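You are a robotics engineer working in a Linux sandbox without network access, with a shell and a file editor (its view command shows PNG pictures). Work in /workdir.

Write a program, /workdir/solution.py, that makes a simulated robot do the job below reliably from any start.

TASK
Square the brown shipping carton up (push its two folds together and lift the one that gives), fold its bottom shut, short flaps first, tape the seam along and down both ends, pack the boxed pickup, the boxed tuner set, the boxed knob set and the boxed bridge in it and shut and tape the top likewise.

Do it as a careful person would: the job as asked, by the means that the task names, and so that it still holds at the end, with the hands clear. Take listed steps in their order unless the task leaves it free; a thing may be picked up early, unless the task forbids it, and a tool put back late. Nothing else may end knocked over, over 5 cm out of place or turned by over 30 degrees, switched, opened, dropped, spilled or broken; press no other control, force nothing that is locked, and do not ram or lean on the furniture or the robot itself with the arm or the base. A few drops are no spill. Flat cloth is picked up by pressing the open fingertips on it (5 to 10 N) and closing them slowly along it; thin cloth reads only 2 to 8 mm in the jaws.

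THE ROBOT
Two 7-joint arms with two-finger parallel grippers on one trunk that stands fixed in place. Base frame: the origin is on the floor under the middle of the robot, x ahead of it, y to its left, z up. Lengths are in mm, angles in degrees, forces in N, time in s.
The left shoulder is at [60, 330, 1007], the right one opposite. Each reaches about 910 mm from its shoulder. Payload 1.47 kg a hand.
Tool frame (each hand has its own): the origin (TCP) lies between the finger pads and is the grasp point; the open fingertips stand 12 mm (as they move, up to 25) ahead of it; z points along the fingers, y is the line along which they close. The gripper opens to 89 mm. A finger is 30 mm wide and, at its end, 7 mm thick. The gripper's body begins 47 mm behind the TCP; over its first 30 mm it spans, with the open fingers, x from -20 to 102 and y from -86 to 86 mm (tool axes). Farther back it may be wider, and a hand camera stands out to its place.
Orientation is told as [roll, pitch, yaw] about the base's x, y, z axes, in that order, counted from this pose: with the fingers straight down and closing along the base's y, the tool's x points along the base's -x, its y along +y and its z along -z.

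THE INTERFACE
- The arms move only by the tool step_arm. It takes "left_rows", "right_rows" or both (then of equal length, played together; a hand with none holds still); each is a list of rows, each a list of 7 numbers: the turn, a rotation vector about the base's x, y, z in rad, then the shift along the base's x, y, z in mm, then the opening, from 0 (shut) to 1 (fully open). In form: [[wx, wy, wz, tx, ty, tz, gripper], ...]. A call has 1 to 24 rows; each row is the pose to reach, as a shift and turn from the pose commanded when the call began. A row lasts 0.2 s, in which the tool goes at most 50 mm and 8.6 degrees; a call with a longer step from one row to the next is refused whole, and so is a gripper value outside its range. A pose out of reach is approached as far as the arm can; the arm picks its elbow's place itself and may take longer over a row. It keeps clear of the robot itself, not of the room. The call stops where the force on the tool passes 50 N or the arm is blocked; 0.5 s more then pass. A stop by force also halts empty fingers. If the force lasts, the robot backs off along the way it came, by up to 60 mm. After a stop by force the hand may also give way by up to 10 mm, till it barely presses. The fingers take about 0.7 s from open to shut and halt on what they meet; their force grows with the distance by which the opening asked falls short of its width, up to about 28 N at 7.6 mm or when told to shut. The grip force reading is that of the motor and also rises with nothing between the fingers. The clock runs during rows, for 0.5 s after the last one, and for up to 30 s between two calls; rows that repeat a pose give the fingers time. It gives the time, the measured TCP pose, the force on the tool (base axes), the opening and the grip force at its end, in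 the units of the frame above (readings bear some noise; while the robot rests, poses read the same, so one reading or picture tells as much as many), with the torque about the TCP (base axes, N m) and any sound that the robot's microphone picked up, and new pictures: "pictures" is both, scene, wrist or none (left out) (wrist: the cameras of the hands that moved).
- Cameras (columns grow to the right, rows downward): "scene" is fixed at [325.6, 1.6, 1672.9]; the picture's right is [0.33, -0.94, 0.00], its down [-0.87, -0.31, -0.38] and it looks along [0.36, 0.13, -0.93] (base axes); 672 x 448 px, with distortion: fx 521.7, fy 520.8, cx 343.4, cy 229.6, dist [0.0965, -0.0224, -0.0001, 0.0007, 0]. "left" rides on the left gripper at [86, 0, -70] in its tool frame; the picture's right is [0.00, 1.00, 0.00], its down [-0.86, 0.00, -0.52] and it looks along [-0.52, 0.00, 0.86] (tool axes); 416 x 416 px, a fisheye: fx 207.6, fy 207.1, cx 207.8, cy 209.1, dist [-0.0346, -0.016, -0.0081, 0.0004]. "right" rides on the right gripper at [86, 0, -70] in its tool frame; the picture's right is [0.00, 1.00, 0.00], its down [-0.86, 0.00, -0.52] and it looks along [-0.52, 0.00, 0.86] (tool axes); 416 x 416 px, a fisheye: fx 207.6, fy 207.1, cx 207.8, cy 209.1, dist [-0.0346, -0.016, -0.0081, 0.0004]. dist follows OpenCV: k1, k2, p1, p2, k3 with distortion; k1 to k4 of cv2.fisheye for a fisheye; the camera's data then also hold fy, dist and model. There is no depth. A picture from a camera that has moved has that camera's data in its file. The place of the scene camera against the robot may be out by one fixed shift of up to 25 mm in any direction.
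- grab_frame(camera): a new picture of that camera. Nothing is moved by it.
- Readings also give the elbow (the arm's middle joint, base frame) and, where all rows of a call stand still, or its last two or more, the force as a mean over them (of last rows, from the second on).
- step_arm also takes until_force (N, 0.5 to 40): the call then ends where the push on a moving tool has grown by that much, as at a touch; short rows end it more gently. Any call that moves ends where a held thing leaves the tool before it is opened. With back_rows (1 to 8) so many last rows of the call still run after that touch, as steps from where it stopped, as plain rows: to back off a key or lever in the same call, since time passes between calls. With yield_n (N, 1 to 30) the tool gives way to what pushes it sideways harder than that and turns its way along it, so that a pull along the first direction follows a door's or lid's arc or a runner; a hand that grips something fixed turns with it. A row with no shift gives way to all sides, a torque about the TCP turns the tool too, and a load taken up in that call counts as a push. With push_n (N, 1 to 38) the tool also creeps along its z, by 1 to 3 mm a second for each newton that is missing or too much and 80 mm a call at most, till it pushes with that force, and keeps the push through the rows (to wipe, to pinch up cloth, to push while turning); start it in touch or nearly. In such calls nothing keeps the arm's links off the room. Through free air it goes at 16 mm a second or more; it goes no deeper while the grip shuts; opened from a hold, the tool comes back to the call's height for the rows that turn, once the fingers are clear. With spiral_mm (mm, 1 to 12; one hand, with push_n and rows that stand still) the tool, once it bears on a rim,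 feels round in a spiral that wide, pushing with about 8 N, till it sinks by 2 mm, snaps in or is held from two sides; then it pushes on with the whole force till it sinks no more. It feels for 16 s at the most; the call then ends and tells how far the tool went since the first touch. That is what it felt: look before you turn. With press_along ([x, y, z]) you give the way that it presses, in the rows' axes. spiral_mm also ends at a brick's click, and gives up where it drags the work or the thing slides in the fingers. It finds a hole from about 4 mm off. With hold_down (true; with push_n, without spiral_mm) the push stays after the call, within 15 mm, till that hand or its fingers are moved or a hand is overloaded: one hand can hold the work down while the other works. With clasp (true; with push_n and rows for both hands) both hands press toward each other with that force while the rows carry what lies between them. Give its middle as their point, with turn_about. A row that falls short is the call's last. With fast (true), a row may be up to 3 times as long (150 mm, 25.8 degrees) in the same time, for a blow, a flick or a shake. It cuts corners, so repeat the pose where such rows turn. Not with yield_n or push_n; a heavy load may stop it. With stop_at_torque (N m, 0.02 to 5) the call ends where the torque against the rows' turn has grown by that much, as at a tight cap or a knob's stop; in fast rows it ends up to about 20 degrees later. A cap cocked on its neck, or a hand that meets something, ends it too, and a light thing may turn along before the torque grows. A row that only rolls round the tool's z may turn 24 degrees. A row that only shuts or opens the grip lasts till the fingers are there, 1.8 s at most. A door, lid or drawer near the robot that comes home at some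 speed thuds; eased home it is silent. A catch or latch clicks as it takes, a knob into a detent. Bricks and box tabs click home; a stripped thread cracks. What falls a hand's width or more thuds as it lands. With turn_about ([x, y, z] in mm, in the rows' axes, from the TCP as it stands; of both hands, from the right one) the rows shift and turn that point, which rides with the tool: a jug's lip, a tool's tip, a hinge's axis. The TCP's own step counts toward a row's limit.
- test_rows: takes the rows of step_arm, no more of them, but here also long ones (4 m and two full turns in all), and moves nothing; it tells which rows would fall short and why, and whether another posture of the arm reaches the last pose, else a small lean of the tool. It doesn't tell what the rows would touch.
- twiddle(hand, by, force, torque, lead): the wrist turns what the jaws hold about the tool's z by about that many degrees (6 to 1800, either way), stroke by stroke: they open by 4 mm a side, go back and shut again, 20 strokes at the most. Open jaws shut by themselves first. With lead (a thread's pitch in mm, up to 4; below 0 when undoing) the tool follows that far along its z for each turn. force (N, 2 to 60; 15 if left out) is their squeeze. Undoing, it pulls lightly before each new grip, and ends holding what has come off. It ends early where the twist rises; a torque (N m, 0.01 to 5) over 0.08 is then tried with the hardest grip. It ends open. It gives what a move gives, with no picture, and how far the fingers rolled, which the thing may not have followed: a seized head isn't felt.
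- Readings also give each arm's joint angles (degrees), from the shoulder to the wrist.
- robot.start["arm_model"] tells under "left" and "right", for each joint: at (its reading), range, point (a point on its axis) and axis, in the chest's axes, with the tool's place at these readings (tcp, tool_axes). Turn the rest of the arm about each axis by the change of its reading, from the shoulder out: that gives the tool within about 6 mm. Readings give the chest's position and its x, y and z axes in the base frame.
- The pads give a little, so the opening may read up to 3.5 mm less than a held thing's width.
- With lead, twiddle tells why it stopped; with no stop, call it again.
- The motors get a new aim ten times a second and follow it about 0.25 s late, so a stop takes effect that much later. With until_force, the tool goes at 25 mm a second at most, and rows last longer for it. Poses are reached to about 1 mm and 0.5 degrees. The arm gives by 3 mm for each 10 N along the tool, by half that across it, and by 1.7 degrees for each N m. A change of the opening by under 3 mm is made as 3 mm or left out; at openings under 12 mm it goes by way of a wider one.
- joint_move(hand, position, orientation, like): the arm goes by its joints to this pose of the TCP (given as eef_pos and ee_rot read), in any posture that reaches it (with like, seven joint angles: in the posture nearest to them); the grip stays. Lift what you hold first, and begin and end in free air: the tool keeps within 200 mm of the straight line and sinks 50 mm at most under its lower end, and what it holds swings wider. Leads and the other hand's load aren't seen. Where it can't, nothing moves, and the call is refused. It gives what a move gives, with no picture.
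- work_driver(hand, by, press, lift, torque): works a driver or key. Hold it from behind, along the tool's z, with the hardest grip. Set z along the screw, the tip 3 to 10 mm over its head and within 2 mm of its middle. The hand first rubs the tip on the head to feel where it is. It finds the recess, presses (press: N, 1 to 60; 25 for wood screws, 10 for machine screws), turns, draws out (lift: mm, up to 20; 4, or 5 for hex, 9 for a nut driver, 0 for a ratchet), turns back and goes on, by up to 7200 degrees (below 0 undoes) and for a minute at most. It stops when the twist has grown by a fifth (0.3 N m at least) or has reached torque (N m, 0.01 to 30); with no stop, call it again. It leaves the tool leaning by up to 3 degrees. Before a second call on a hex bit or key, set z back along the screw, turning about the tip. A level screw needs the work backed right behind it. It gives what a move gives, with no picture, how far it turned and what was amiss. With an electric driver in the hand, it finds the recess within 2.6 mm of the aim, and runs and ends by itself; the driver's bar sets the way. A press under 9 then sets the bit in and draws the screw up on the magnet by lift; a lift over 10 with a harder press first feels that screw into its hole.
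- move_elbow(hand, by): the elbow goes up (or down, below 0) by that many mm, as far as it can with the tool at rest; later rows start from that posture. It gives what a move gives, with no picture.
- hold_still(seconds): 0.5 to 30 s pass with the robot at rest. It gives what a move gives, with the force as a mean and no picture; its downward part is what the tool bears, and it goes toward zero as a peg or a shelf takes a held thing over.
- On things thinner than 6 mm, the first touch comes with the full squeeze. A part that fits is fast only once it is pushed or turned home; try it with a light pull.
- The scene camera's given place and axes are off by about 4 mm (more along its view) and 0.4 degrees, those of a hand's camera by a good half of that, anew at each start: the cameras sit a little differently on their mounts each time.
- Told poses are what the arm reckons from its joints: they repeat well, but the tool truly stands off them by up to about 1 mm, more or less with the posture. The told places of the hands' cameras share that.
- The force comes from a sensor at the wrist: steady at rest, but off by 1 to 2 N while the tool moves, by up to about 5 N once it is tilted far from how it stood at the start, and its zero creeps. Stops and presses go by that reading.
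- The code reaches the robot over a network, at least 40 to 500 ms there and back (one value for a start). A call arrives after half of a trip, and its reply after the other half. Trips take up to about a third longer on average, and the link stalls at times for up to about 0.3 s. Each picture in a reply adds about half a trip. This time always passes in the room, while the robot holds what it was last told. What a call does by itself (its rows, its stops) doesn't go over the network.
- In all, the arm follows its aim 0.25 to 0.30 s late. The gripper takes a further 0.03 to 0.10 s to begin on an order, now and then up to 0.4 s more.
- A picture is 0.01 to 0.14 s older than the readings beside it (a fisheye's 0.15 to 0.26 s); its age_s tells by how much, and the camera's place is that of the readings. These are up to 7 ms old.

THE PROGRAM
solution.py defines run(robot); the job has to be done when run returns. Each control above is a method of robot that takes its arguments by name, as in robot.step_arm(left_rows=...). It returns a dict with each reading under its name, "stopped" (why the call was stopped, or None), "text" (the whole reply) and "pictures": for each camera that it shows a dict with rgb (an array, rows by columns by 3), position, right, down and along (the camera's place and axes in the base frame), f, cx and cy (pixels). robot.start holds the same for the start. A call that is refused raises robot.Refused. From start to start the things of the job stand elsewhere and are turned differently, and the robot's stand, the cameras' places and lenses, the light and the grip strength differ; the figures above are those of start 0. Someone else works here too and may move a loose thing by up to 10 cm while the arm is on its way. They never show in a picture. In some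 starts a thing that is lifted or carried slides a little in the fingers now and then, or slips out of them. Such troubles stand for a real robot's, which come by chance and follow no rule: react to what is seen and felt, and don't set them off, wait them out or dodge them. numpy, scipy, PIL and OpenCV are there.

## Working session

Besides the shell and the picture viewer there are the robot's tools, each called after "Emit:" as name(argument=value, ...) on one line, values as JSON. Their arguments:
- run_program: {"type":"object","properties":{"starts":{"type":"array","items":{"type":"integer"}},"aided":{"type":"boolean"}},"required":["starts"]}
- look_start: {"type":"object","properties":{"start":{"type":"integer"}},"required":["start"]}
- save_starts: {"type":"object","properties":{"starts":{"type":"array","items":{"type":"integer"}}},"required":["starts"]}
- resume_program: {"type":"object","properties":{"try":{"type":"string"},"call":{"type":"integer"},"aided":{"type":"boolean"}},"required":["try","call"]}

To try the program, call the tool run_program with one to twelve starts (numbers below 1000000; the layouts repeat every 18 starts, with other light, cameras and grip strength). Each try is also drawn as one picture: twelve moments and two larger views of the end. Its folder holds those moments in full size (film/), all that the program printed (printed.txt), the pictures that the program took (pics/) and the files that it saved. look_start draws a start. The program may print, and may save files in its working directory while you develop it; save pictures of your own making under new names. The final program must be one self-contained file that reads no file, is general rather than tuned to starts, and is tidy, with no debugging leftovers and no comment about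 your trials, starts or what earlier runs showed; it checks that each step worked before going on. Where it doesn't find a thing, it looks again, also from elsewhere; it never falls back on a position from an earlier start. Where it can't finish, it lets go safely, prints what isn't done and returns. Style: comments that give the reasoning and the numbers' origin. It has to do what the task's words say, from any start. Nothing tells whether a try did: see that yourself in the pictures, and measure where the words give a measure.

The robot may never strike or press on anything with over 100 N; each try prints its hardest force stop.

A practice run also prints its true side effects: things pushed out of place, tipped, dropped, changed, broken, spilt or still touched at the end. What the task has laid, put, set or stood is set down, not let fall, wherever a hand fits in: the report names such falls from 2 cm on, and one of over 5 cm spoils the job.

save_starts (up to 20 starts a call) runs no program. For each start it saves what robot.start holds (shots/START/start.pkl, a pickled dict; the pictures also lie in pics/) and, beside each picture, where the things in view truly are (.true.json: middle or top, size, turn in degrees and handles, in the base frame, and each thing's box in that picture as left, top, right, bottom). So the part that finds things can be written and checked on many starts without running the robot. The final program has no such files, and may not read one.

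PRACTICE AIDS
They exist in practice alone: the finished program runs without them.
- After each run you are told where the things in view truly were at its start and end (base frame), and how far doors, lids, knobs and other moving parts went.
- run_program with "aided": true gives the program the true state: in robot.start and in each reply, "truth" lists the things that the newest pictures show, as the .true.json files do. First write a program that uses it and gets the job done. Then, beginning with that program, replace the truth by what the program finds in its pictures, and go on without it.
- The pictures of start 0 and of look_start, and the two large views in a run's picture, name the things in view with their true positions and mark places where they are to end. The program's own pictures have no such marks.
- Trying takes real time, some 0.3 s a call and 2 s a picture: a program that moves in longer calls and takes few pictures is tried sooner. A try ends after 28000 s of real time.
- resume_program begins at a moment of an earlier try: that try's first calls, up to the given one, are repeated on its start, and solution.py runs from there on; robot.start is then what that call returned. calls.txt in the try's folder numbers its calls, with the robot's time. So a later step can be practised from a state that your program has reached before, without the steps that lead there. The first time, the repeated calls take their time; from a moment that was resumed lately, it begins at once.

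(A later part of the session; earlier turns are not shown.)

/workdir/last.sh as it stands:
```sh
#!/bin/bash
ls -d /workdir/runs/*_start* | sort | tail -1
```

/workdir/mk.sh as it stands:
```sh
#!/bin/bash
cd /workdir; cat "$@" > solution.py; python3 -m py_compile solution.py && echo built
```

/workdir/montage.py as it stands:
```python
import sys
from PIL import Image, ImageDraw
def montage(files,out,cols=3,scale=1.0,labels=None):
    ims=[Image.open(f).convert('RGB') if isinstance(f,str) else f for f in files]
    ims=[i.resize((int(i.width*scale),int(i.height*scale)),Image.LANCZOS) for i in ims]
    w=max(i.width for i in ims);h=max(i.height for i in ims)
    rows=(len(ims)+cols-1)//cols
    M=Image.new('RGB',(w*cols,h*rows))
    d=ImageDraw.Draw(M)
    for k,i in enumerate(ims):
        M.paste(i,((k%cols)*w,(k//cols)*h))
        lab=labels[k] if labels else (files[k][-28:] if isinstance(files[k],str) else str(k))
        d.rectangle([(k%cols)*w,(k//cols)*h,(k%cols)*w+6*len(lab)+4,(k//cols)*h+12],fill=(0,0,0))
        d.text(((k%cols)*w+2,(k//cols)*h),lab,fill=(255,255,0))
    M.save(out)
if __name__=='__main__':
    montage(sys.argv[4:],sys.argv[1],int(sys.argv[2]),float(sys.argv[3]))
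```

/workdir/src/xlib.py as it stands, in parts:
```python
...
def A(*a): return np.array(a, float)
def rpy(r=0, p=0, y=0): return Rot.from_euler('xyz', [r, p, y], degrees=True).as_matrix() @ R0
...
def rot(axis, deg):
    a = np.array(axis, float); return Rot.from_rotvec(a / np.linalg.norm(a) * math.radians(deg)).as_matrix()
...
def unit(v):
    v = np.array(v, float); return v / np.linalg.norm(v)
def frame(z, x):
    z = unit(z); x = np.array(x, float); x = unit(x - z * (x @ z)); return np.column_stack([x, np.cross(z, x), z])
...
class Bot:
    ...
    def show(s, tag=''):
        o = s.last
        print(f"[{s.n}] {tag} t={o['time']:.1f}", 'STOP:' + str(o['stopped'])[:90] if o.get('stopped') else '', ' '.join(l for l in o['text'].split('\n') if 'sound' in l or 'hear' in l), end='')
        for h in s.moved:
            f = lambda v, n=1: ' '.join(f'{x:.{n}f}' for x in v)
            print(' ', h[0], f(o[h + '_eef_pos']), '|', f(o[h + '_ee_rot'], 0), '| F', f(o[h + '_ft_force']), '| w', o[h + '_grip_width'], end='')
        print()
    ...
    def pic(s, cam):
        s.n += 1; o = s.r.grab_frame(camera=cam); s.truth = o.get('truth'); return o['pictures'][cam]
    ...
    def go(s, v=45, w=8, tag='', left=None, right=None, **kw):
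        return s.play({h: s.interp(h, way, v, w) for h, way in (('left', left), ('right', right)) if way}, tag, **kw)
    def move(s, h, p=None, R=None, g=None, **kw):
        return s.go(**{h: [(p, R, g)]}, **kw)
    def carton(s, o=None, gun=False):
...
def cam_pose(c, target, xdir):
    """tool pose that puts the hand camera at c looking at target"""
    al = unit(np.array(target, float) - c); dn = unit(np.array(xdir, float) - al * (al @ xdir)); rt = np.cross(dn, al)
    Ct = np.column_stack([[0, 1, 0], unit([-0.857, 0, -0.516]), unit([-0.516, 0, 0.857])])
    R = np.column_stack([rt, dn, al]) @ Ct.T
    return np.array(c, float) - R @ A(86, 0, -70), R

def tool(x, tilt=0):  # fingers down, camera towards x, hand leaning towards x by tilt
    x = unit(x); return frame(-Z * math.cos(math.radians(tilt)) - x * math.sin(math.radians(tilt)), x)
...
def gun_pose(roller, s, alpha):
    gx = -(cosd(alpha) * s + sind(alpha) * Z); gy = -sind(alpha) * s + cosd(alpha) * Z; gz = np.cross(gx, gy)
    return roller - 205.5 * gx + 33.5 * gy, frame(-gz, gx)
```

Emit:
run_program(starts=[13], aided=true)

```text
start 13: the program ran to its end; ended at 27 s after 15 calls; force stops 0; side effects: order left is still touched; order left bottom is still touched; order gun is still touched; picture: runs/014_start13/film.png
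truly, at the start (base frame, mm): boxed pickup middle [668.0, 209.0, 758.0], turned -90.0 degrees; brown shipping carton inside top [437.0, 99.0, 818.0], turned -95.0 degrees; boxed tuner set middle [670.0, 69.0, 757.0], turned -102.0 degrees; boxed knob set middle [658.0, -58.0, 755.0], turned 115.0 degrees; boxed bridge middle [736.0, -169.0, 754.0], turned 46.0 degrees; brown shipping carton left wall middle [484.0, 125.0, 748.0], turned to 2.0 degrees (shut 90.0, open 0.0); brown shipping carton left bottom flap middle [400.0, 133.0, 748.0], turned to 0.0 degrees (shut 90.0, open 0.0); brown shipping carton left top flap middle [569.0, 118.0, 748.0], turned to 0.0 degrees (shut 90.0, open 0.0); brown shipping carton back wall middle [469.0, -54.0, 751.0], turned to 178.0 degrees (shut 90.0, open 0.0); brown shipping carton front bottom flap middle [393.0, 103.0, 742.0], turned to 0.0 degrees (shut 90.0, open 0.0); brown shipping carton back bottom flap middle [381.0, -47.0, 751.0], turned to 0.0 degrees (shut 90.0, open 0.0); wound copper coil middle [605.0, 400.0, 746.0], turned -90.0 degrees; brown shipping carton front top flap middle [570.0, 88.0, 742.0], turned to 0.0 degrees (shut 90.0, open 0.0); brown shipping carton back top flap middle [558.0, -61.0, 751.0], turned to 0.0 degrees (shut 90.0, open 0.0); red tape gun middle [544.0, -301.0, 769.0], turned -1.0 degrees; flat ceramic magnet middle [655.0, 400.0, 743.0], turned -90.0 degrees
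truly, at the end (base frame, mm): brown shipping carton middle [482.0, 96.0, 742.0], turned -95.0 degrees; boxed pickup middle [668.0, 209.0, 758.0], turned -90.0 degrees; brown shipping carton inside top [438.0, 99.0, 818.0], turned -95.0 degrees; boxed tuner set middle [670.0, 69.0, 757.0], turned -102.0 degrees; boxed knob set middle [658.0, -58.0, 755.0], turned 115.0 degrees; boxed bridge middle [736.0, -169.0, 754.0], turned 46.0 degrees; brown shipping carton left wall middle [485.0, 126.0, 748.0], turned to 2.0 degrees (shut 90.0, open 0.0); brown shipping carton left bottom flap middle [400.0, 133.0, 748.0], turned to 0.1 degrees (shut 90.0, open 0.0); brown shipping carton front bottom flap middle [393.0, 103.0, 742.0], turned to 0.0 degrees (shut 90.0, open 0.0); red tape gun middle [467.0, -48.0, 912.0], turned 18.0 degrees; brown shipping carton left top flap middle [569.0, 118.0, 748.0], turned to 0.0 degrees (shut 90.0, open 0.0); brown shipping carton front top flap middle [571.0, 88.0, 742.0], turned to 0.0 degrees (shut 90.0, open 0.0); brown shipping carton back wall middle [469.0, -54.0, 751.0], turned to 178.0 degrees (shut 90.0, open 0.0); brown shipping carton back bottom flap middle [381.0, -46.0, 751.0], turned to 0.0 degrees (shut 90.0, open 0.0); brown shipping carton back top flap middle [558.0, -61.0, 751.0], turned to 0.5 degrees (shut 90.0, open 0.0); wound copper coil middle [605.0, 400.0, 746.0], turned -90.0 degrees
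truly, parts that move: brown shipping carton left wall turns from 90 (shut) to 0 (open) degrees: 2 at the start, 2 to 2 on the way, 2 at the end; brown shipping carton left bottom flap turns from 90 (shut) to 0 (open) degrees: 0 at the start, 0 to 0.1 on the way, 0.1 at the end; brown shipping carton left top flap turns from 90 (shut) to 0 (open) degrees: 0 at the start, 0 to 0 on the way, 0 at the end; brown shipping carton back wall turns from 90 (shut) to 0 (open) degrees: 178 at the start, 178 to 178 on the way, 178 at the end; brown shipping carton front bottom flap turns from 90 (shut) to 0 (open) degrees: 0 at the start, 0 to 0 on the way, 0 at the end; brown shipping carton back bottom flap turns from 90 (shut) to 0 (open) degrees: 0 at the start, 0 to 0 on the way, 0 at the end; brown shipping carton front top flap turns from 90 (shut) to 0 (open) degrees: 0 at the start, 0 to 0 on the way, 0 at the end; brown shipping carton back top flap turns from 90 (shut) to 0 (open) degrees: 0 at the start, 0 to 0.5 on the way, 0.5 at the end
[2]  t=8.4    l 470.4 130.9 799.4 | -0 -25 -90 | F -0.2 -0.3 0.2 | w 61.9  r 479.3 -317.4 769.9 | -0 0 179 | F 0.0 -0.3 -0.2 | w 52.9
[3]  t=9.6    r 479.2 -317.4 769.9 | -0 0 179 | F -1.1 -0.3 -0.1 | w 22.0
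[5]  t=11.8 STOP:stopped in row 1 (left hand): the force on the tool changed by as much as was asked; the c   l 470.0 129.3 775.3 | 0 -25 -90 | F -0.1 0.4 1.2 | w 61.9
[6]  t=12.6    l 470.4 129.1 774.7 | -0 -25 -90 | F -2.5 -0.5 8.8 | w 62.6
[8]  t=19.1    r 485.5 -60.4 974.2 | -90 -60 180 | F -0.5 0.7 -4.2 | w 22.0
[32.8, 17.2, -31.2, 130.9, 97.2, 95.5, 5.1]
      leftB=0.1 leftW=2 {'name': 'red tape gun', 'centre': [534.0, -49.0, 923.0], 'size': [307.0, 125.0, 58.0], 'yaw': 18.0, 'tilt': 98, 'foot_top_z': [757.0, 1090.0], 'handles': [[473.0, -64.0, 995.0]]}
[9]  t=20.7 STOP:stopped in row 1 (right hand): the force on the tool changed by as much as was asked; the    r 485.4 -60.5 962.9 | -90 -60 180 | F -0.7 0.4 -2.6 | w 22.0
z 768.1817795222978
[10]  t=21.6    r 487.2 -59.7 961.3 | -90 -59 -180 | F -1.0 0.0 3.3 | w 22.0
[12]  t=22.7    r 477.1 -59.8 960.9 | -91 -59 -180 | F 0.1 0.4 2.5 | w 22.0
      backT=0.5 leftB=0.1 leftW=2 root[482.0, 96.0, 742.0] yaw-95.0 tilt0
[0.04, -0.36, -0.07]
[13]  t=24.2    r 457.0 -59.8 960.9 | -91 -59 -180 | F 0.4 0.0 3.0 | w 22.0
      backT=0.5 leftB=0.1 leftW=2 root[482.0, 96.0, 742.0] yaw-95.0 tilt0
[0.03, -0.43, -0.05]
[14]  t=26.3    r 417.0 -60.0 960.9 | -91 -59 -180 | F 0.0 0.2 2.9 | w 22.0
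      backT=0.5 leftB=0.1 leftW=2 root[482.0, 96.0, 742.0] yaw-95.0 tilt0
[0.06, -0.42, -0.1]
time: 26.3
left_eef_pos: [470.5, 129.3, 775.2]
left_ee_rot: [0.0, -25.0, -90.1]
left_ft_force: [-0.2, 0.2, 1.6]
left_ft_torque: [0.05, 0.02, -0.01]
left_grip_width: 61.9
left_grip_force: 0.7
left_joint angles: [63.5, 22.6, -45.0, 133.1, 67.5, 42.7, 55.3]
left_elbow: [158.9, 214.9, 1262.9]
right_eef_pos: [417.0, -60.0, 960.9]
right_ee_rot: [-90.6, -58.9, -179.7]
right_ft_force: [0.0, 0.2, 2.9]
right_ft_torque: [0.06, -0.42, -0.1]
right_grip_width: 22.0
right_grip_force: 27.4
right_joint angles: [33.6, 8.5, -30.1, 144.2, 95.7, 92.1, -2.5]
right_elbow: [148.2, -303.1, 1290.1]
right joints allow a turn about the tool's z of: [170.0, -170.0]
chest position: [-0.0, 0.1, 1006.9]
chest axes: [[1.0, 0.0, 0.0001], [0.0, 1.0, 0.0], [-0.0001, 0.0, 1.0]]
```

```bash
cd /workdir; D=$(./last.sh); ls $D/pics/*.png | xargs -n1 basename | tr '\n' ' '; python3 montage.py tmp/m1.png 3 1 $(ls $D/pics/*.png | tail -9)
```

```text
000_left.png 000_right.png 000_scene.png 005_right.png 011_right.png 011_scene.png 014_left.png 015_scene.png 016_scene.png 017_scene.png 018_left.png 
```

View /workdir/tmp/m1.png

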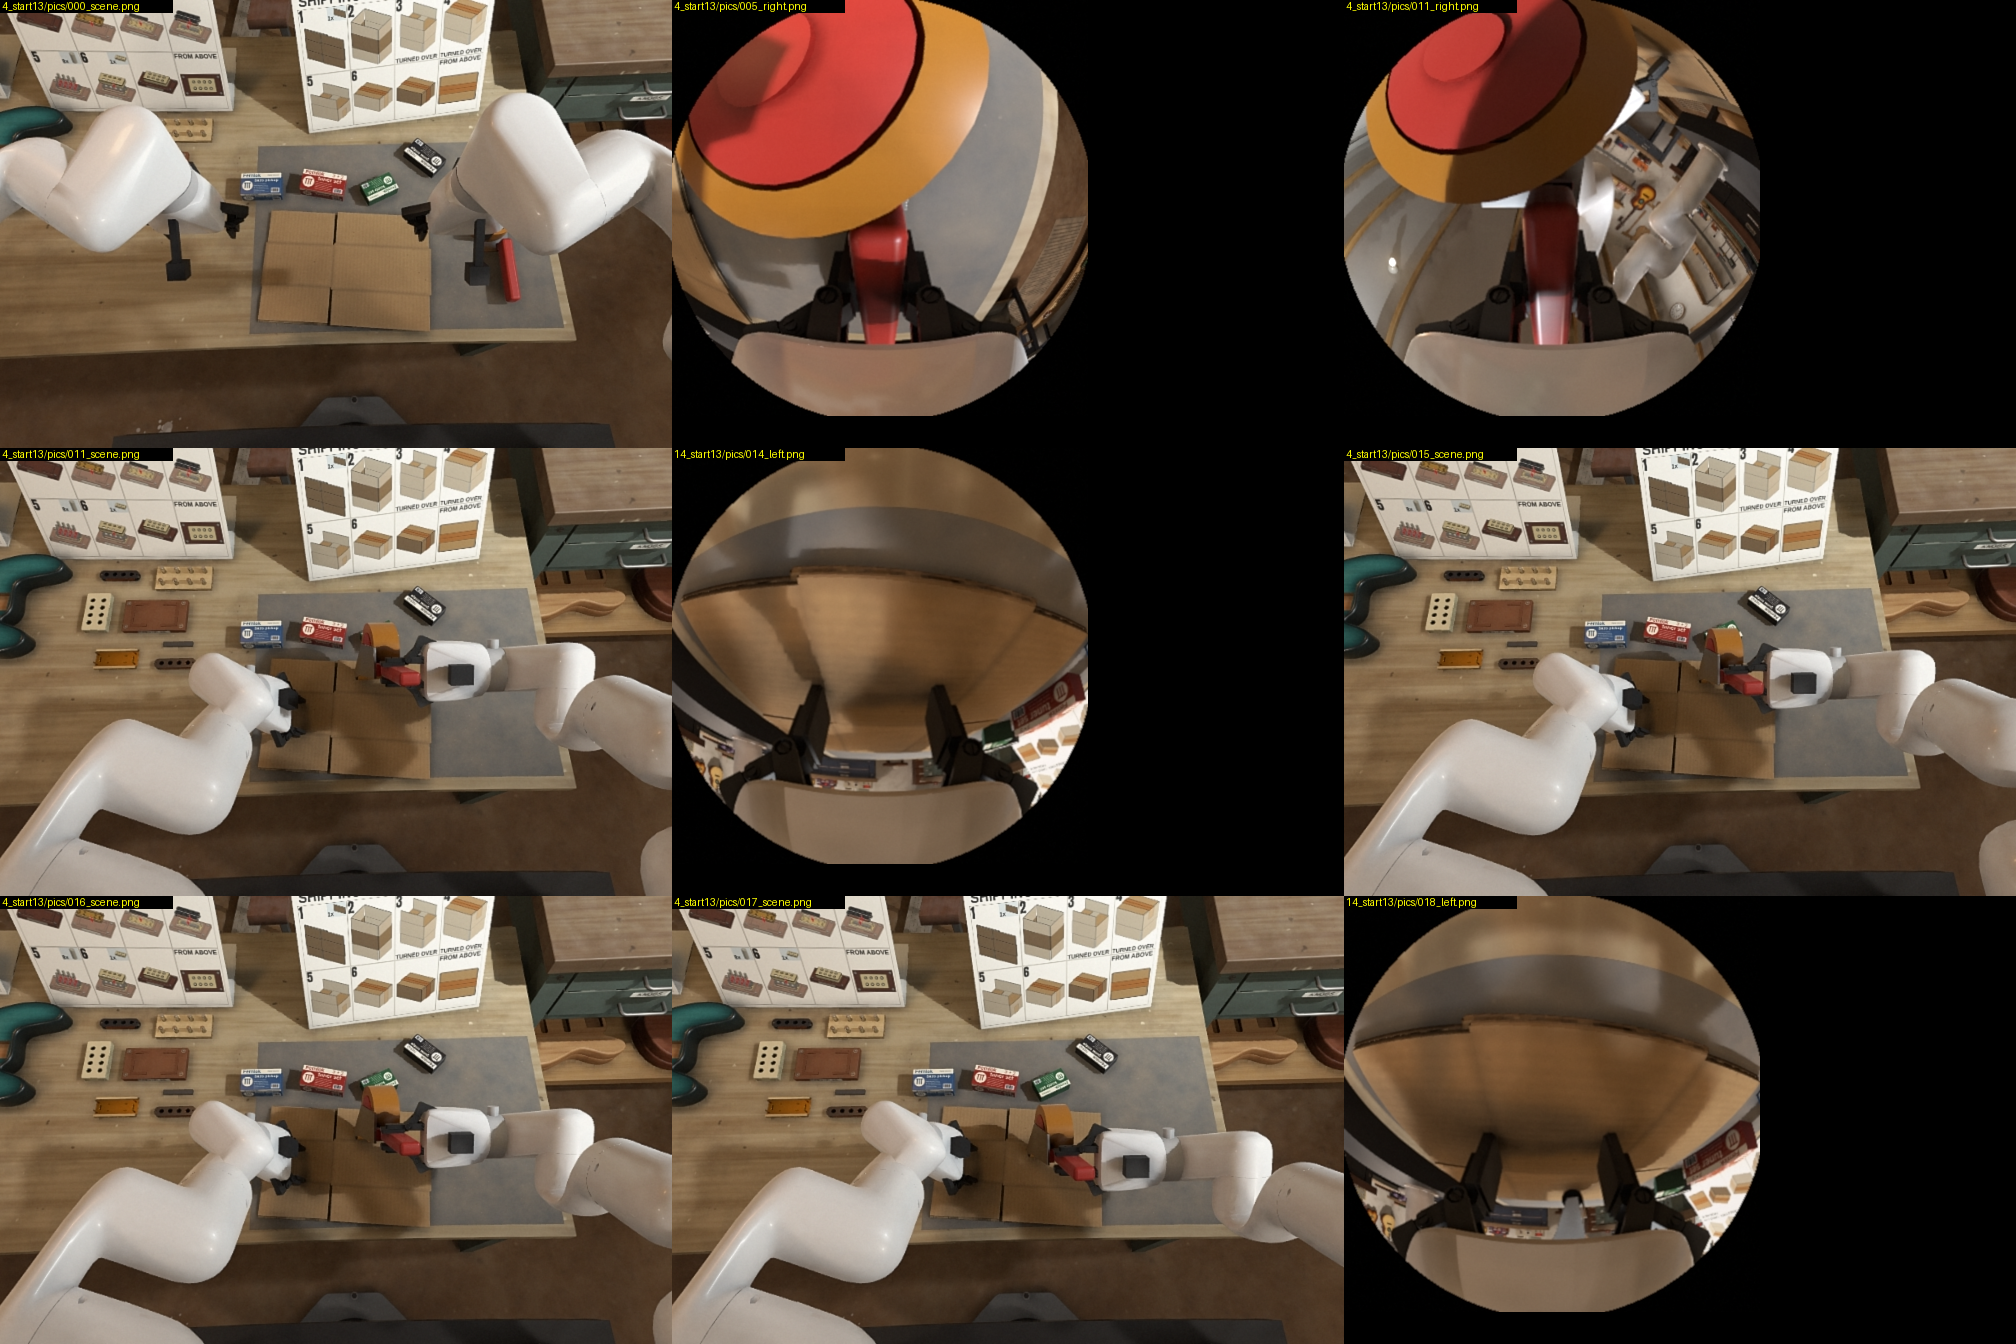

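```bash
cd /workdir
sed -i 's/return roller - 205.5 \* gx/return roller - 183.5 * gx/' src/xlib.py
cat > src/e8.py <<'E'
def run(robot):
    b = Bot(robot)
    g = A(479.7, -316.9, 767) + 22 * rot(Z, -1) @ X
    b.go(right=[(A(480, -280, 950), rpy(0, 0, -100), 0.4), (g + 90 * Z, rpy(0, 0, -181)), (g, None)],
         left=[(A(470, 200, 950), rpy(0, 0, 130), 0.7), (A(470, 130, 780), tool(Y, 25))])
    b.move('right', g=0.0); b.pic('right')
    b.go(left=[(None, None)] * 8, push_n=10, hold_down=True)
    s = -X; R = b.cmd['right'][1]
    b.go(right=[(g + z * Z, None) for z in (1, 3, 6, 10, 16, 24, 34, 46, 60)] + [(g + A(-20, 20, 130), rot(X, 60) @ R), gun_pose(A(560, -60, 830), s, 45), gun_pose(A(560, -60, 780), s, 45)], v=20, w=5, pictures='both'); print(b.last['right_joint angles'])
    b.carton(gun=True)
    b.move('right', *gun_pose(A(560, -60, 750), s, 45), until_force=3)
    z = b.cmd['right'][0][2] - gun_pose(A(560, -60, 0), s, 45)[0][2]; print('z', z)
    b.moved = ['left']; b.show()
    b.move('right', *gun_pose(A(560, -60, z - 8), s, 45))
    for x in (550, 530, 490):
        b.move('right', *gun_pose(A(x, -60, z - 8), s, 45), v=6, pictures='scene'); b.carton(gun=True); print(b.last['right_ft_torque'])
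    b.move('right', *gun_pose(A(470, -60, z + 20), s, 45), v=6, pictures='scene')
    p, R = cam_pose(A(520, 80, 860), A(520, -60, 760), -Y)
    b.go(left=[(A(470, 200, 880), None), (A(500, 160, 860), tool(Z + .01 * X, 0) if 0 else frame(unit(A(0, -1, -.35)), Z))], pictures='wrist')
E
./mk.sh src/xlib.py src/e8.py
```

```text
built
```

Emit:
run_program(starts=[13], aided=true)

```text
start 13: the program ran to its end; ended at 31 s after 14 calls; force stops 0; side effects: order gun is still touched; picture: runs/015_start13/film.png
truly, at the start (base frame, mm): boxed pickup middle [668.0, 209.0, 758.0], turned -90.0 degrees; brown shipping carton inside top [437.0, 99.0, 818.0], turned -95.0 degrees; boxed tuner set middle [670.0, 69.0, 757.0], turned -102.0 degrees; boxed knob set middle [658.0, -58.0, 755.0], turned 115.0 degrees; boxed bridge middle [736.0, -169.0, 754.0], turned 46.0 degrees; brown shipping carton left wall middle [484.0, 125.0, 748.0], turned to 2.0 degrees (shut 90.0, open 0.0); brown shipping carton left bottom flap middle [400.0, 133.0, 748.0], turned to 0.0 degrees (shut 90.0, open 0.0); brown shipping carton left top flap middle [569.0, 118.0, 748.0], turned to 0.0 degrees (shut 90.0, open 0.0); brown shipping carton back wall middle [469.0, -54.0, 751.0], turned to 178.0 degrees (shut 90.0, open 0.0); brown shipping carton front bottom flap middle [393.0, 103.0, 742.0], turned to 0.0 degrees (shut 90.0, open 0.0); brown shipping carton back bottom flap middle [381.0, -47.0, 751.0], turned to 0.0 degrees (shut 90.0, open 0.0); wound copper coil middle [605.0, 400.0, 746.0], turned -90.0 degrees; brown shipping carton front top flap middle [570.0, 88.0, 742.0], turned to 0.0 degrees (shut 90.0, open 0.0); brown shipping carton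 back top flap middle [558.0, -61.0, 751.0], turned to 0.0 degrees (shut 90.0, open 0.0); red tape gun middle [544.0, -301.0, 769.0], turned -1.0 degrees; flat ceramic magnet middle [655.0, 400.0, 743.0], turned -90.0 degrees
truly, at the end (base frame, mm): boxed pickup middle [668.0, 209.0, 758.0], turned -90.0 degrees; brown shipping carton inside top [438.0, 98.0, 818.0], turned -95.0 degrees; boxed tuner set middle [670.0, 69.0, 757.0], turned -102.0 degrees; boxed knob set middle [658.0, -58.0, 755.0], turned 115.0 degrees; boxed bridge middle [736.0, -169.0, 754.0], turned 46.0 degrees; red tape gun middle [409.0, -58.0, 918.0], turned 4.0 degrees; brown shipping carton left wall middle [485.0, 125.0, 748.0], turned to 2.0 degrees (shut 90.0, open 0.0); brown shipping carton left bottom flap middle [400.0, 132.0, 748.0], turned to 0.2 degrees (shut 90.0, open 0.0); brown shipping carton front bottom flap middle [394.0, 102.0, 742.0], turned to 0.0 degrees (shut 90.0, open 0.0); brown shipping carton left top flap middle [570.0, 118.0, 748.0], turned to 0.0 degrees (shut 90.0, open 0.0); brown shipping carton front top flap middle [571.0, 87.0, 742.0], turned to 0.0 degrees (shut 90.0, open 0.0); brown shipping carton back bottom flap middle [382.0, -47.0, 751.0], turned to 0.0 degrees (shut 90.0, open 0.0); brown shipping carton back wall middle [470.0, -55.0, 751.0], turned to 178.0 degrees (shut 90.0, open 0.0); brown shipping carton back top flap middle [559.0, -62.0, 751.0], turned to 0.5 degrees (shut 90.0, open 0.0); wound copper coil middle [605.0, 400.0, 746.0], turned -90.0 degrees; flat ceramic magnet middle [655.0, 400.0, 743.0], turned -90.0 degrees
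truly, parts that move: brown shipping carton left wall turns from 90 (shut) to 0 (open) degrees: 2 at the start, 2 to 2 on the way, 2 at the end; brown shipping carton left bottom flap turns from 90 (shut) to 0 (open) degrees: 0 at the start, 0 to 0.2 on the way, 0.2 at the end; brown shipping carton left top flap turns from 90 (shut) to 0 (open) degrees: 0 at the start, 0 to 0 on the way, 0 at the end; brown shipping carton back wall turns from 90 (shut) to 0 (open) degrees: 178 at the start, 178 to 178 on the way, 178 at the end; brown shipping carton front bottom flap turns from 90 (shut) to 0 (open) degrees: 0 at the start, 0 to 0 on the way, 0 at the end; brown shipping carton back bottom flap turns from 90 (shut) to 0 (open) degrees: 0 at the start, 0 to 0 on the way, 0 at the end; brown shipping carton front top flap turns from 90 (shut) to 0 (open) degrees: 0 at the start, 0 to 0 on the way, 0 at the end; brown shipping carton back top flap turns from 90 (shut) to 0 (open) degrees: 0 at the start, 0 to 0.6 on the way, 0.5 at the end
[2]  t=8.3    l 469.8 130.3 780.1 | 0 -25 -90 | F -0.2 -0.3 0.2 | w 61.9  r 502.0 -317.5 768.5 | -0 0 179 | F -0.6 -0.3 4.3 | w 36.0
[3]  t=9.3    r 502.2 -317.4 769.3 | 0 0 179 | F -0.5 0.3 6.6 | w 22.0
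[5]  t=11.7    l 470.6 127.2 774.8 | 0 -25 -90 | F -3.4 2.5 10.6 | w 63.4
[7]  t=20.4    r 453.6 -60.4 933.6 | -90 -45 180 | F -0.8 0.6 -4.0 | w 22.0
[20.9, 17.8, -17.9, 136.0, 95.5, 92.9, -17.7]
      leftB=0.2 leftW=2 {'name': 'red tape gun', 'centre': [496.0, -60.0, 915.0], 'size': [307.0, 125.0, 58.0], 'yaw': 1.0, 'tilt': 90, 'foot_top_z': [762.0, 1068.0], 'handles': [[418.0, -61.0, 969.0]]}
[8]  t=22.0 STOP:stopped in row 1 (right hand): the force on the tool changed by as much as was asked; the    r 453.3 -60.3 920.2 | -90 -44 -180 | F -0.7 0.1 -2.1 | w 22.0
z 766.7578284825192
[8]  t=22.0 STOP:stopped in row 1 (right hand): the force on the tool changed by as much as was asked; the    l 470.8 126.9 774.9 | 0 -25 -90 | F -2.2 2.3 10.6 | w 62.6
[9]  t=22.9    r 455.0 -59.0 917.1 | -91 -43 -180 | F -1.8 0.6 5.4 | w 22.0
[10]  t=23.9    r 446.6 -59.6 916.3 | -91 -43 -180 | F 0.1 0.3 3.0 | w 22.0
      backT=0.6 leftB=0.2 leftW=2 {'name': 'red tape gun', 'centre': [493.0, -57.0, 897.0], 'size': [307.0, 125.0, 58.0], 'yaw': 4.0, 'tilt': 92, 'foot_top_z': [747.0, 1048.0], 'handles': [[412.0, -62.0, 947.0]]}
[-0.06, -0.68, -0.1]
[11]  t=25.4    r 426.2 -59.0 916.2 | -90 -43 180 | F 0.2 0.6 4.0 | w 22.0
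      backT=0.5 leftB=0.2 leftW=2 {'name': 'red tape gun', 'centre': [473.0, -57.0, 897.0], 'size': [307.0, 125.0, 58.0], 'yaw': 4.0, 'tilt': 92, 'foot_top_z': [747.0, 1047.0], 'handles': [[392.0, -61.0, 947.0]]}
[-0.16, -0.76, -0.09]
[12]  t=27.5    r 386.1 -59.6 916.2 | -90 -43 -180 | F -0.1 0.4 4.5 | w 22.0
      backT=0.5 leftB=0.2 leftW=2 {'name': 'red tape gun', 'centre': [432.0, -57.0, 897.0], 'size': [307.0, 125.0, 58.0], 'yaw': 4.0, 'tilt': 92, 'foot_top_z': [747.0, 1047.0], 'handles': [[352.0, -62.0, 947.0]]}
[-0.16, -0.81, -0.13]
[13]  t=29.4    r 363.6 -59.8 940.2 | -90 -46 180 | F -1.0 0.7 -4.3 | w 22.0
[14]  t=30.7 STOP:stopped in row 3 (left hand): the held thing left the tool; the commanded pose is now the    l 469.8 175.7 841.7 | 0 -25 -90 | F -0.1 -0.3 0.3 | w 61.9
```

```bash
cd /workdir; ls; ls runs | tail -20
```

```text
__pycache__
cam.py
kin.py
last.sh
mk.sh
montage.py
pics
runs
shots
solution.py
src
start0
tab.py
tmp
002_start4
003_start0
004_start0
005_start0
006_start13
007_start13
008_start13
009_start13
010_start13
011_start13
012_start13
013_start13
014_start13
015_start13
```

```bash
cd /workdir; cat src/xlib.py; ls src; ls runs/015_start13 runs/015_start13/pics runs/015_start13/film; cat runs/015_start13/printed.txt | cut -c1-250 | head -60
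```

```text
import math, time
import numpy as np
from scipy.spatial.transform import Rotation as Rot
np.set_printoptions(precision=1, suppress=True, linewidth=200)
R0 = np.diag([-1.0, 1.0, -1.0])
def A(*a): return np.array(a, float)
def rpy(r=0, p=0, y=0): return Rot.from_euler('xyz', [r, p, y], degrees=True).as_matrix() @ R0
def to_rpy(R): return Rot.from_matrix(R @ R0).as_euler('xyz', degrees=True)
def rot(axis, deg):
    a = np.array(axis, float); return Rot.from_rotvec(a / np.linalg.norm(a) * math.radians(deg)).as_matrix()
def rv(R): return Rot.from_matrix(R).as_rotvec()
def unit(v):
    v = np.array(v, float); return v / np.linalg.norm(v)
def frame(z, x):
    z = unit(z); x = np.array(x, float); x = unit(x - z * (x @ z)); return np.column_stack([x, np.cross(z, x), z])
X, Y, Z = np.eye(3)
class Bot:
    def __init__(s, robot):
        s.r = robot; s.last = robot.start; s.cmd = {}; s.grip = {}; s.n = 0; s.verbose = True; s.moved = ['left', 'right']
        for h in ('left', 'right'):
            s.sync(h); w = s.last[h + '_grip_width']
            s.grip[h] = 0.0 if s.last[h + '_grip_force'] > 8 else min(1.0, w / 88.8)
    def pose(s, h): return np.array(s.last[h + '_eef_pos'], float), rpy(*s.last[h + '_ee_rot'])
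    def force(s, h): return np.array(s.last[h + '_ft_force'])
    def sync(s, h): s.cmd[h] = s.pose(h)
    def show(s, tag=''):
        o = s.last
        print(f"[{s.n}] {tag} t={o['time']:.1f}", 'STOP:' + str(o['stopped'])[:90] if o.get('stopped') else '', ' '.join(l for l in o['text'].split('\n') if 'sound' in l or 'hear' in l), end='')
        for h in s.moved:
            f = lambda v, n=1: ' '.join(f'{x:.{n}f}' for x in v)
            print(' ', h[0], f(o[h + '_eef_pos']), '|', f(o[h + '_ee_rot'], 0), '| F', f(o[h + '_ft_force']), '| w', o[h + '_grip_width'], end='')
        print()
    def call(s, name, **kw):
        s.n += 1; o = getattr(s.r, name)(**kw)
        if 'left_eef_pos' in o:
            import json
            open('log.jsonl', 'a').write(json.dumps({'name': name, 'kw': kw, 'before': {h: s.last[h + '_joint angles'] for h in ('left', 'right')}, 'o': {k: v for k, v in o.items() if k not in ('pictures',)}}, default=lambda x: np.asarray(x).tolist()) + '\n')
            s.last = o
        return o
    def pic(s, cam):
        s.n += 1; o = s.r.grab_frame(camera=cam); s.truth = o.get('truth'); return o['pictures'][cam]
    def interp(s, h, way, v, w):
        """way: list of (p,R[,grip]); returns dense list of (p,R,g)"""
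        p, R = s.cmd[h]; g = s.grip[h]; out = []
        for wp in way:
            q = p if wp[0] is None else np.array(wp[0], float); Q = R if len(wp) < 2 or wp[1] is None else wp[1]
            g2 = wp[2] if len(wp) > 2 and wp[2] is not None else g
            d = rv(Q @ R.T); n = max(1, math.ceil(np.linalg.norm(q - p) / v - 1e-6), math.ceil(math.degrees(np.linalg.norm(d)) / w - 1e-6))
            for i in range(1, n + 1):
                out.append((p + (q - p) * i / n, Rot.from_rotvec(d * i / n).as_matrix() @ R, g2))
            p, R, g = q, Q, g2
        return out
    def play(s, paths, tag='', pictures=None, **kw):
        n = max(len(v) for v in paths.values()); s.moved = list(paths)
        paths = {h: v + [v[-1]] * (n - len(v)) for h, v in paths.items()}
        for i in range(0, n, 24):
            args = dict(kw)
            for h, v in paths.items():
                p0, Q0 = s.cmd[h]
                args[h + '_rows'] = [[*map(float, rv(R @ Q0.T)), *map(float, p - p0), float(g)] for p, R, g in v[i:i + 24]]
            if pictures and i + 24 >= n: args['pictures'] = pictures
            o = s.call('step_arm', **args); brk = False
            for h, v in paths.items():
                e = v[i:i + 24][-1]; s.cmd[h] = e[:2]; s.grip[h] = e[2]
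                pm, Rm = s.pose(h); err = np.linalg.norm(pm - e[0]); ea = math.degrees(np.linalg.norm(rv(Rm @ e[1].T)))
                if o['stopped'] or any(k in kw for k in ('push_n', 'yield_n')) or err > 4 + 0.9 * np.linalg.norm(s.force(h)) or ea > 6:
                    if not o['stopped'] and not any(k in kw for k in ('push_n', 'yield_n')): print('   SHORT', h, round(err, 1), round(ea, 1), [l[:200] for l in o['text'].split('\n') if 'reach' in l])
                    s.sync(h); brk = True
            if brk: break
        if s.verbose: s.show(tag)
        return o
    def go(s, v=45, w=8, tag='', left=None, right=None, **kw):
        return s.play({h: s.interp(h, way, v, w) for h, way in (('left', left), ('right', right)) if way}, tag, **kw)
    def move(s, h, p=None, R=None, g=None, **kw):
        return s.go(**{h: [(p, R, g)]}, **kw)
    def carton(s, o=None, gun=False):
        tr = (o or s.last).get('truth') or []
        if isinstance(tr, dict): tr = tr.get('things', [])
        out = []
        for t in tr:
            n = t['name']
            if n.startswith('brown shipping carton'):
                n = n[22:]
                if 'now' in t: out.append(f"{n.replace(' flap','').replace('bottom','B').replace('top','T').replace(' wall','W').replace(' ','')}={t['now']:g}")
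                elif n == '': out.append(f"root{t['centre']} yaw{t['yaw']} tilt{t['tilt']}")
                elif n == 'inside': out.append(f"in{t['top']}")
            elif 'tape' in n and (gun or 'gun' not in n): out.append(str({k: v for k, v in t.items() if k != 'box'}))
        out = [x for x in out if not x.startswith(('backW', 'in['))]
        if any(x.startswith('leftW') for x in out): out = [x for x in out if not x.startswith('rightW')]
        print('     ', ' '.join(sorted(x for x in out if not x.endswith(('=0', '=-0')))))
def cam_pose(c, target, xdir):
    """tool pose that puts the hand camera at c looking at target"""
    al = unit(np.array(target, float) - c); dn = unit(np.array(xdir, float) - al * (al @ xdir)); rt = np.cross(dn, al)
    Ct = np.column_stack([[0, 1, 0], unit([-0.857, 0, -0.516]), unit([-0.516, 0, 0.857])])
    R = np.column_stack([rt, dn, al]) @ Ct.T
    return np.array(c, float) - R @ A(86, 0, -70), R

def tool(x, tilt=0):  # fingers down, camera towards x, hand leaning towards x by tilt
    x = unit(x); return frame(-Z * math.cos(math.radians(tilt)) - x * math.sin(math.radians(tilt)), x)
def sind(a): return math.sin(math.radians(a))
def cosd(a): return math.cos(math.radians(a))

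def gun_pose(roller, s, alpha):
    gx = -(cosd(alpha) * s + sind(alpha) * Z); gy = -sind(alpha) * s + cosd(alpha) * Z; gz = np.cross(gx, gy)
    return roller - 183.5 * gx + 33.5 * gy, frame(-gz, gx)
e1.py
e2.py
e3.py
e4.py
e5.py
e6.py
e7.py
e8.py
xlib.py
runs/015_start13:
calls.txt
film
film.png
log.jsonl
pics
printed.txt
solution.py

runs/015_start13/film:
00_0s.png
01_5s.png
02_12s.png
03_12s.png
04_17s.png
05_20s.png
06_24s.png
07_25s.png
08_28s.png
09_28s.png
10_29s.png
11_31s.png

runs/015_start13/pics:
000_left.json
000_left.png
000_right.json
000_right.png
000_scene.json
000_scene.png
005_right.json
005_right.png
010_right.json
010_right.png
010_scene.json
010_scene.png
013_scene.json
013_scene.png
014_scene.json
014_scene.png
015_scene.json
015_scene.png
016_scene.json
016_scene.png
[2]  t=8.3    l 469.8 130.3 780.1 | 0 -25 -90 | F -0.2 -0.3 0.2 | w 61.9  r 502.0 -317.5 768.5 | -0 0 179 | F -0.6 -0.3 4.3 | w 36.0
[3]  t=9.3    r 502.2 -317.4 769.3 | 0 0 179 | F -0.5 0.3 6.6 | w 22.0
[5]  t=11.7    l 470.6 127.2 774.8 | 0 -25 -90 | F -3.4 2.5 10.6 | w 63.4
[7]  t=20.4    r 453.6 -60.4 933.6 | -90 -45 180 | F -0.8 0.6 -4.0 | w 22.0
[20.9, 17.8, -17.9, 136.0, 95.5, 92.9, -17.7]
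      leftB=0.2 leftW=2 {'name': 'red tape gun', 'centre': [496.0, -60.0, 915.0], 'size': [307.0, 125.0, 58.0], 'yaw': 1.0, 'tilt': 90, 'foot_top_z': [762.0, 1068.0], 'handles': [[418.0, -61.0, 969.0]]}
[8]  t=22.0 STOP:stopped in row 1 (right hand): the force on the tool changed by as much as was asked; the    r 453.3 -60.3 920.2 | -90 -44 -180 | F -0.7 0.1 -2.1 | w 22.0
z 766.7578284825192
[8]  t=22.0 STOP:stopped in row 1 (right hand): the force on the tool changed by as much as was asked; the    l 470.8 126.9 774.9 | 0 -25 -90 | F -2.2 2.3 10.6 | w 62.6
[9]  t=22.9    r 455.0 -59.0 917.1 | -91 -43 -180 | F -1.8 0.6 5.4 | w 22.0
[10]  t=23.9    r 446.6 -59.6 916.3 | -91 -43 -180 | F 0.1 0.3 3.0 | w 22.0
      backT=0.6 leftB=0.2 leftW=2 {'name': 'red tape gun', 'centre': [493.0, -57.0, 897.0], 'size': [307.0, 125.0, 58.0], 'yaw': 4.0, 'tilt': 92, 'foot_top_z': [747.0, 1048.0], 'handles': [[412.0, -62.0, 947.0]]}
[-0.06, -0.68, -0.1]
[11]  t=25.4    r 426.2 -59.0 916.2 | -90 -43 180 | F 0.2 0.6 4.0 | w 22.0
      backT=0.5 leftB=0.2 leftW=2 {'name': 'red tape gun', 'centre': [473.0, -57.0, 897.0], 'size': [307.0, 125.0, 58.0], 'yaw': 4.0, 'tilt': 92, 'foot_top_z': [747.0, 1047.0], 'handles': [[392.0, -61.0, 947.0]]}
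[-0.16, -0.76, -0.09]
[12]  t=27.5    r 386.1 -59.6 916.2 | -90 -43 -180 | F -0.1 0.4 4.5 | w 22.0
      backT=0.5 leftB=0.2 leftW=2 {'name': 'red tape gun', 'centre': [432.0, -57.0, 897.0], 'size': [307.0, 125.0, 58.0], 'yaw': 4.0, 'tilt': 92, 'foot_top_z': [747.0, 1047.0], 'handles': [[352.0, -62.0, 947.0]]}
[-0.16, -0.81, -0.13]
[13]  t=29.4    r 363.6 -59.8 940.2 | -90 -46 180 | F -1.0 0.7 -4.3 | w 22.0
[14]  t=30.7 STOP:stopped in row 3 (left hand): the held thing left the tool; the commanded pose is now the    l 469.8 175.7 841.7 | 0 -25 -90 | F -0.1 -0.3 0.3 | w 61.9
```

```bash
cd /workdir; cat src/e8.py; python3 montage.py tmp/m.png 2 1 runs/015_start13/pics/010_scene.png runs/015_start13/pics/013_scene.png runs/015_start13/pics/014_scene.png runs/015_start13/pics/016_scene.png; ls start0 start0/pics
```

```text
def run(robot):
    b = Bot(robot)
    g = A(479.7, -316.9, 767) + 22 * rot(Z, -1) @ X
    b.go(right=[(A(480, -280, 950), rpy(0, 0, -100), 0.4), (g + 90 * Z, rpy(0, 0, -181)), (g, None)],
         left=[(A(470, 200, 950), rpy(0, 0, 130), 0.7), (A(470, 130, 780), tool(Y, 25))])
    b.move('right', g=0.0); b.pic('right')
    b.go(left=[(None, None)] * 8, push_n=10, hold_down=True)
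    s = -X; R = b.cmd['right'][1]
    b.go(right=[(g + z * Z, None) for z in (1, 3, 6, 10, 16, 24, 34, 46, 60)] + [(g + A(-20, 20, 130), rot(X, 60) @ R), gun_pose(A(560, -60, 830), s, 45), gun_pose(A(560, -60, 780), s, 45)], v=20, w=5, pictures='both'); print(b.last['right_joint angles'])
    b.carton(gun=True)
    b.move('right', *gun_pose(A(560, -60, 750), s, 45), until_force=3)
    z = b.cmd['right'][0][2] - gun_pose(A(560, -60, 0), s, 45)[0][2]; print('z', z)
    b.moved = ['left']; b.show()
    b.move('right', *gun_pose(A(560, -60, z - 8), s, 45))
    for x in (550, 530, 490):
        b.move('right', *gun_pose(A(x, -60, z - 8), s, 45), v=6, pictures='scene'); b.carton(gun=True); print(b.last['right_ft_torque'])
    b.move('right', *gun_pose(A(470, -60, z + 20), s, 45), v=6, pictures='scene')
    p, R = cam_pose(A(520, 80, 860), A(520, -60, 760), -Y)
    b.go(left=[(A(470, 200, 880), None), (A(500, 160, 860), tool(Z + .01 * X, 0) if 0 else frame(unit(A(0, -1, -.35)), Z))], pictures='wrist')
start0:
pics

start0/pics:
000_left.json
000_left.png
000_right.json
000_right.png
000_scene.json
000_scene.png
```

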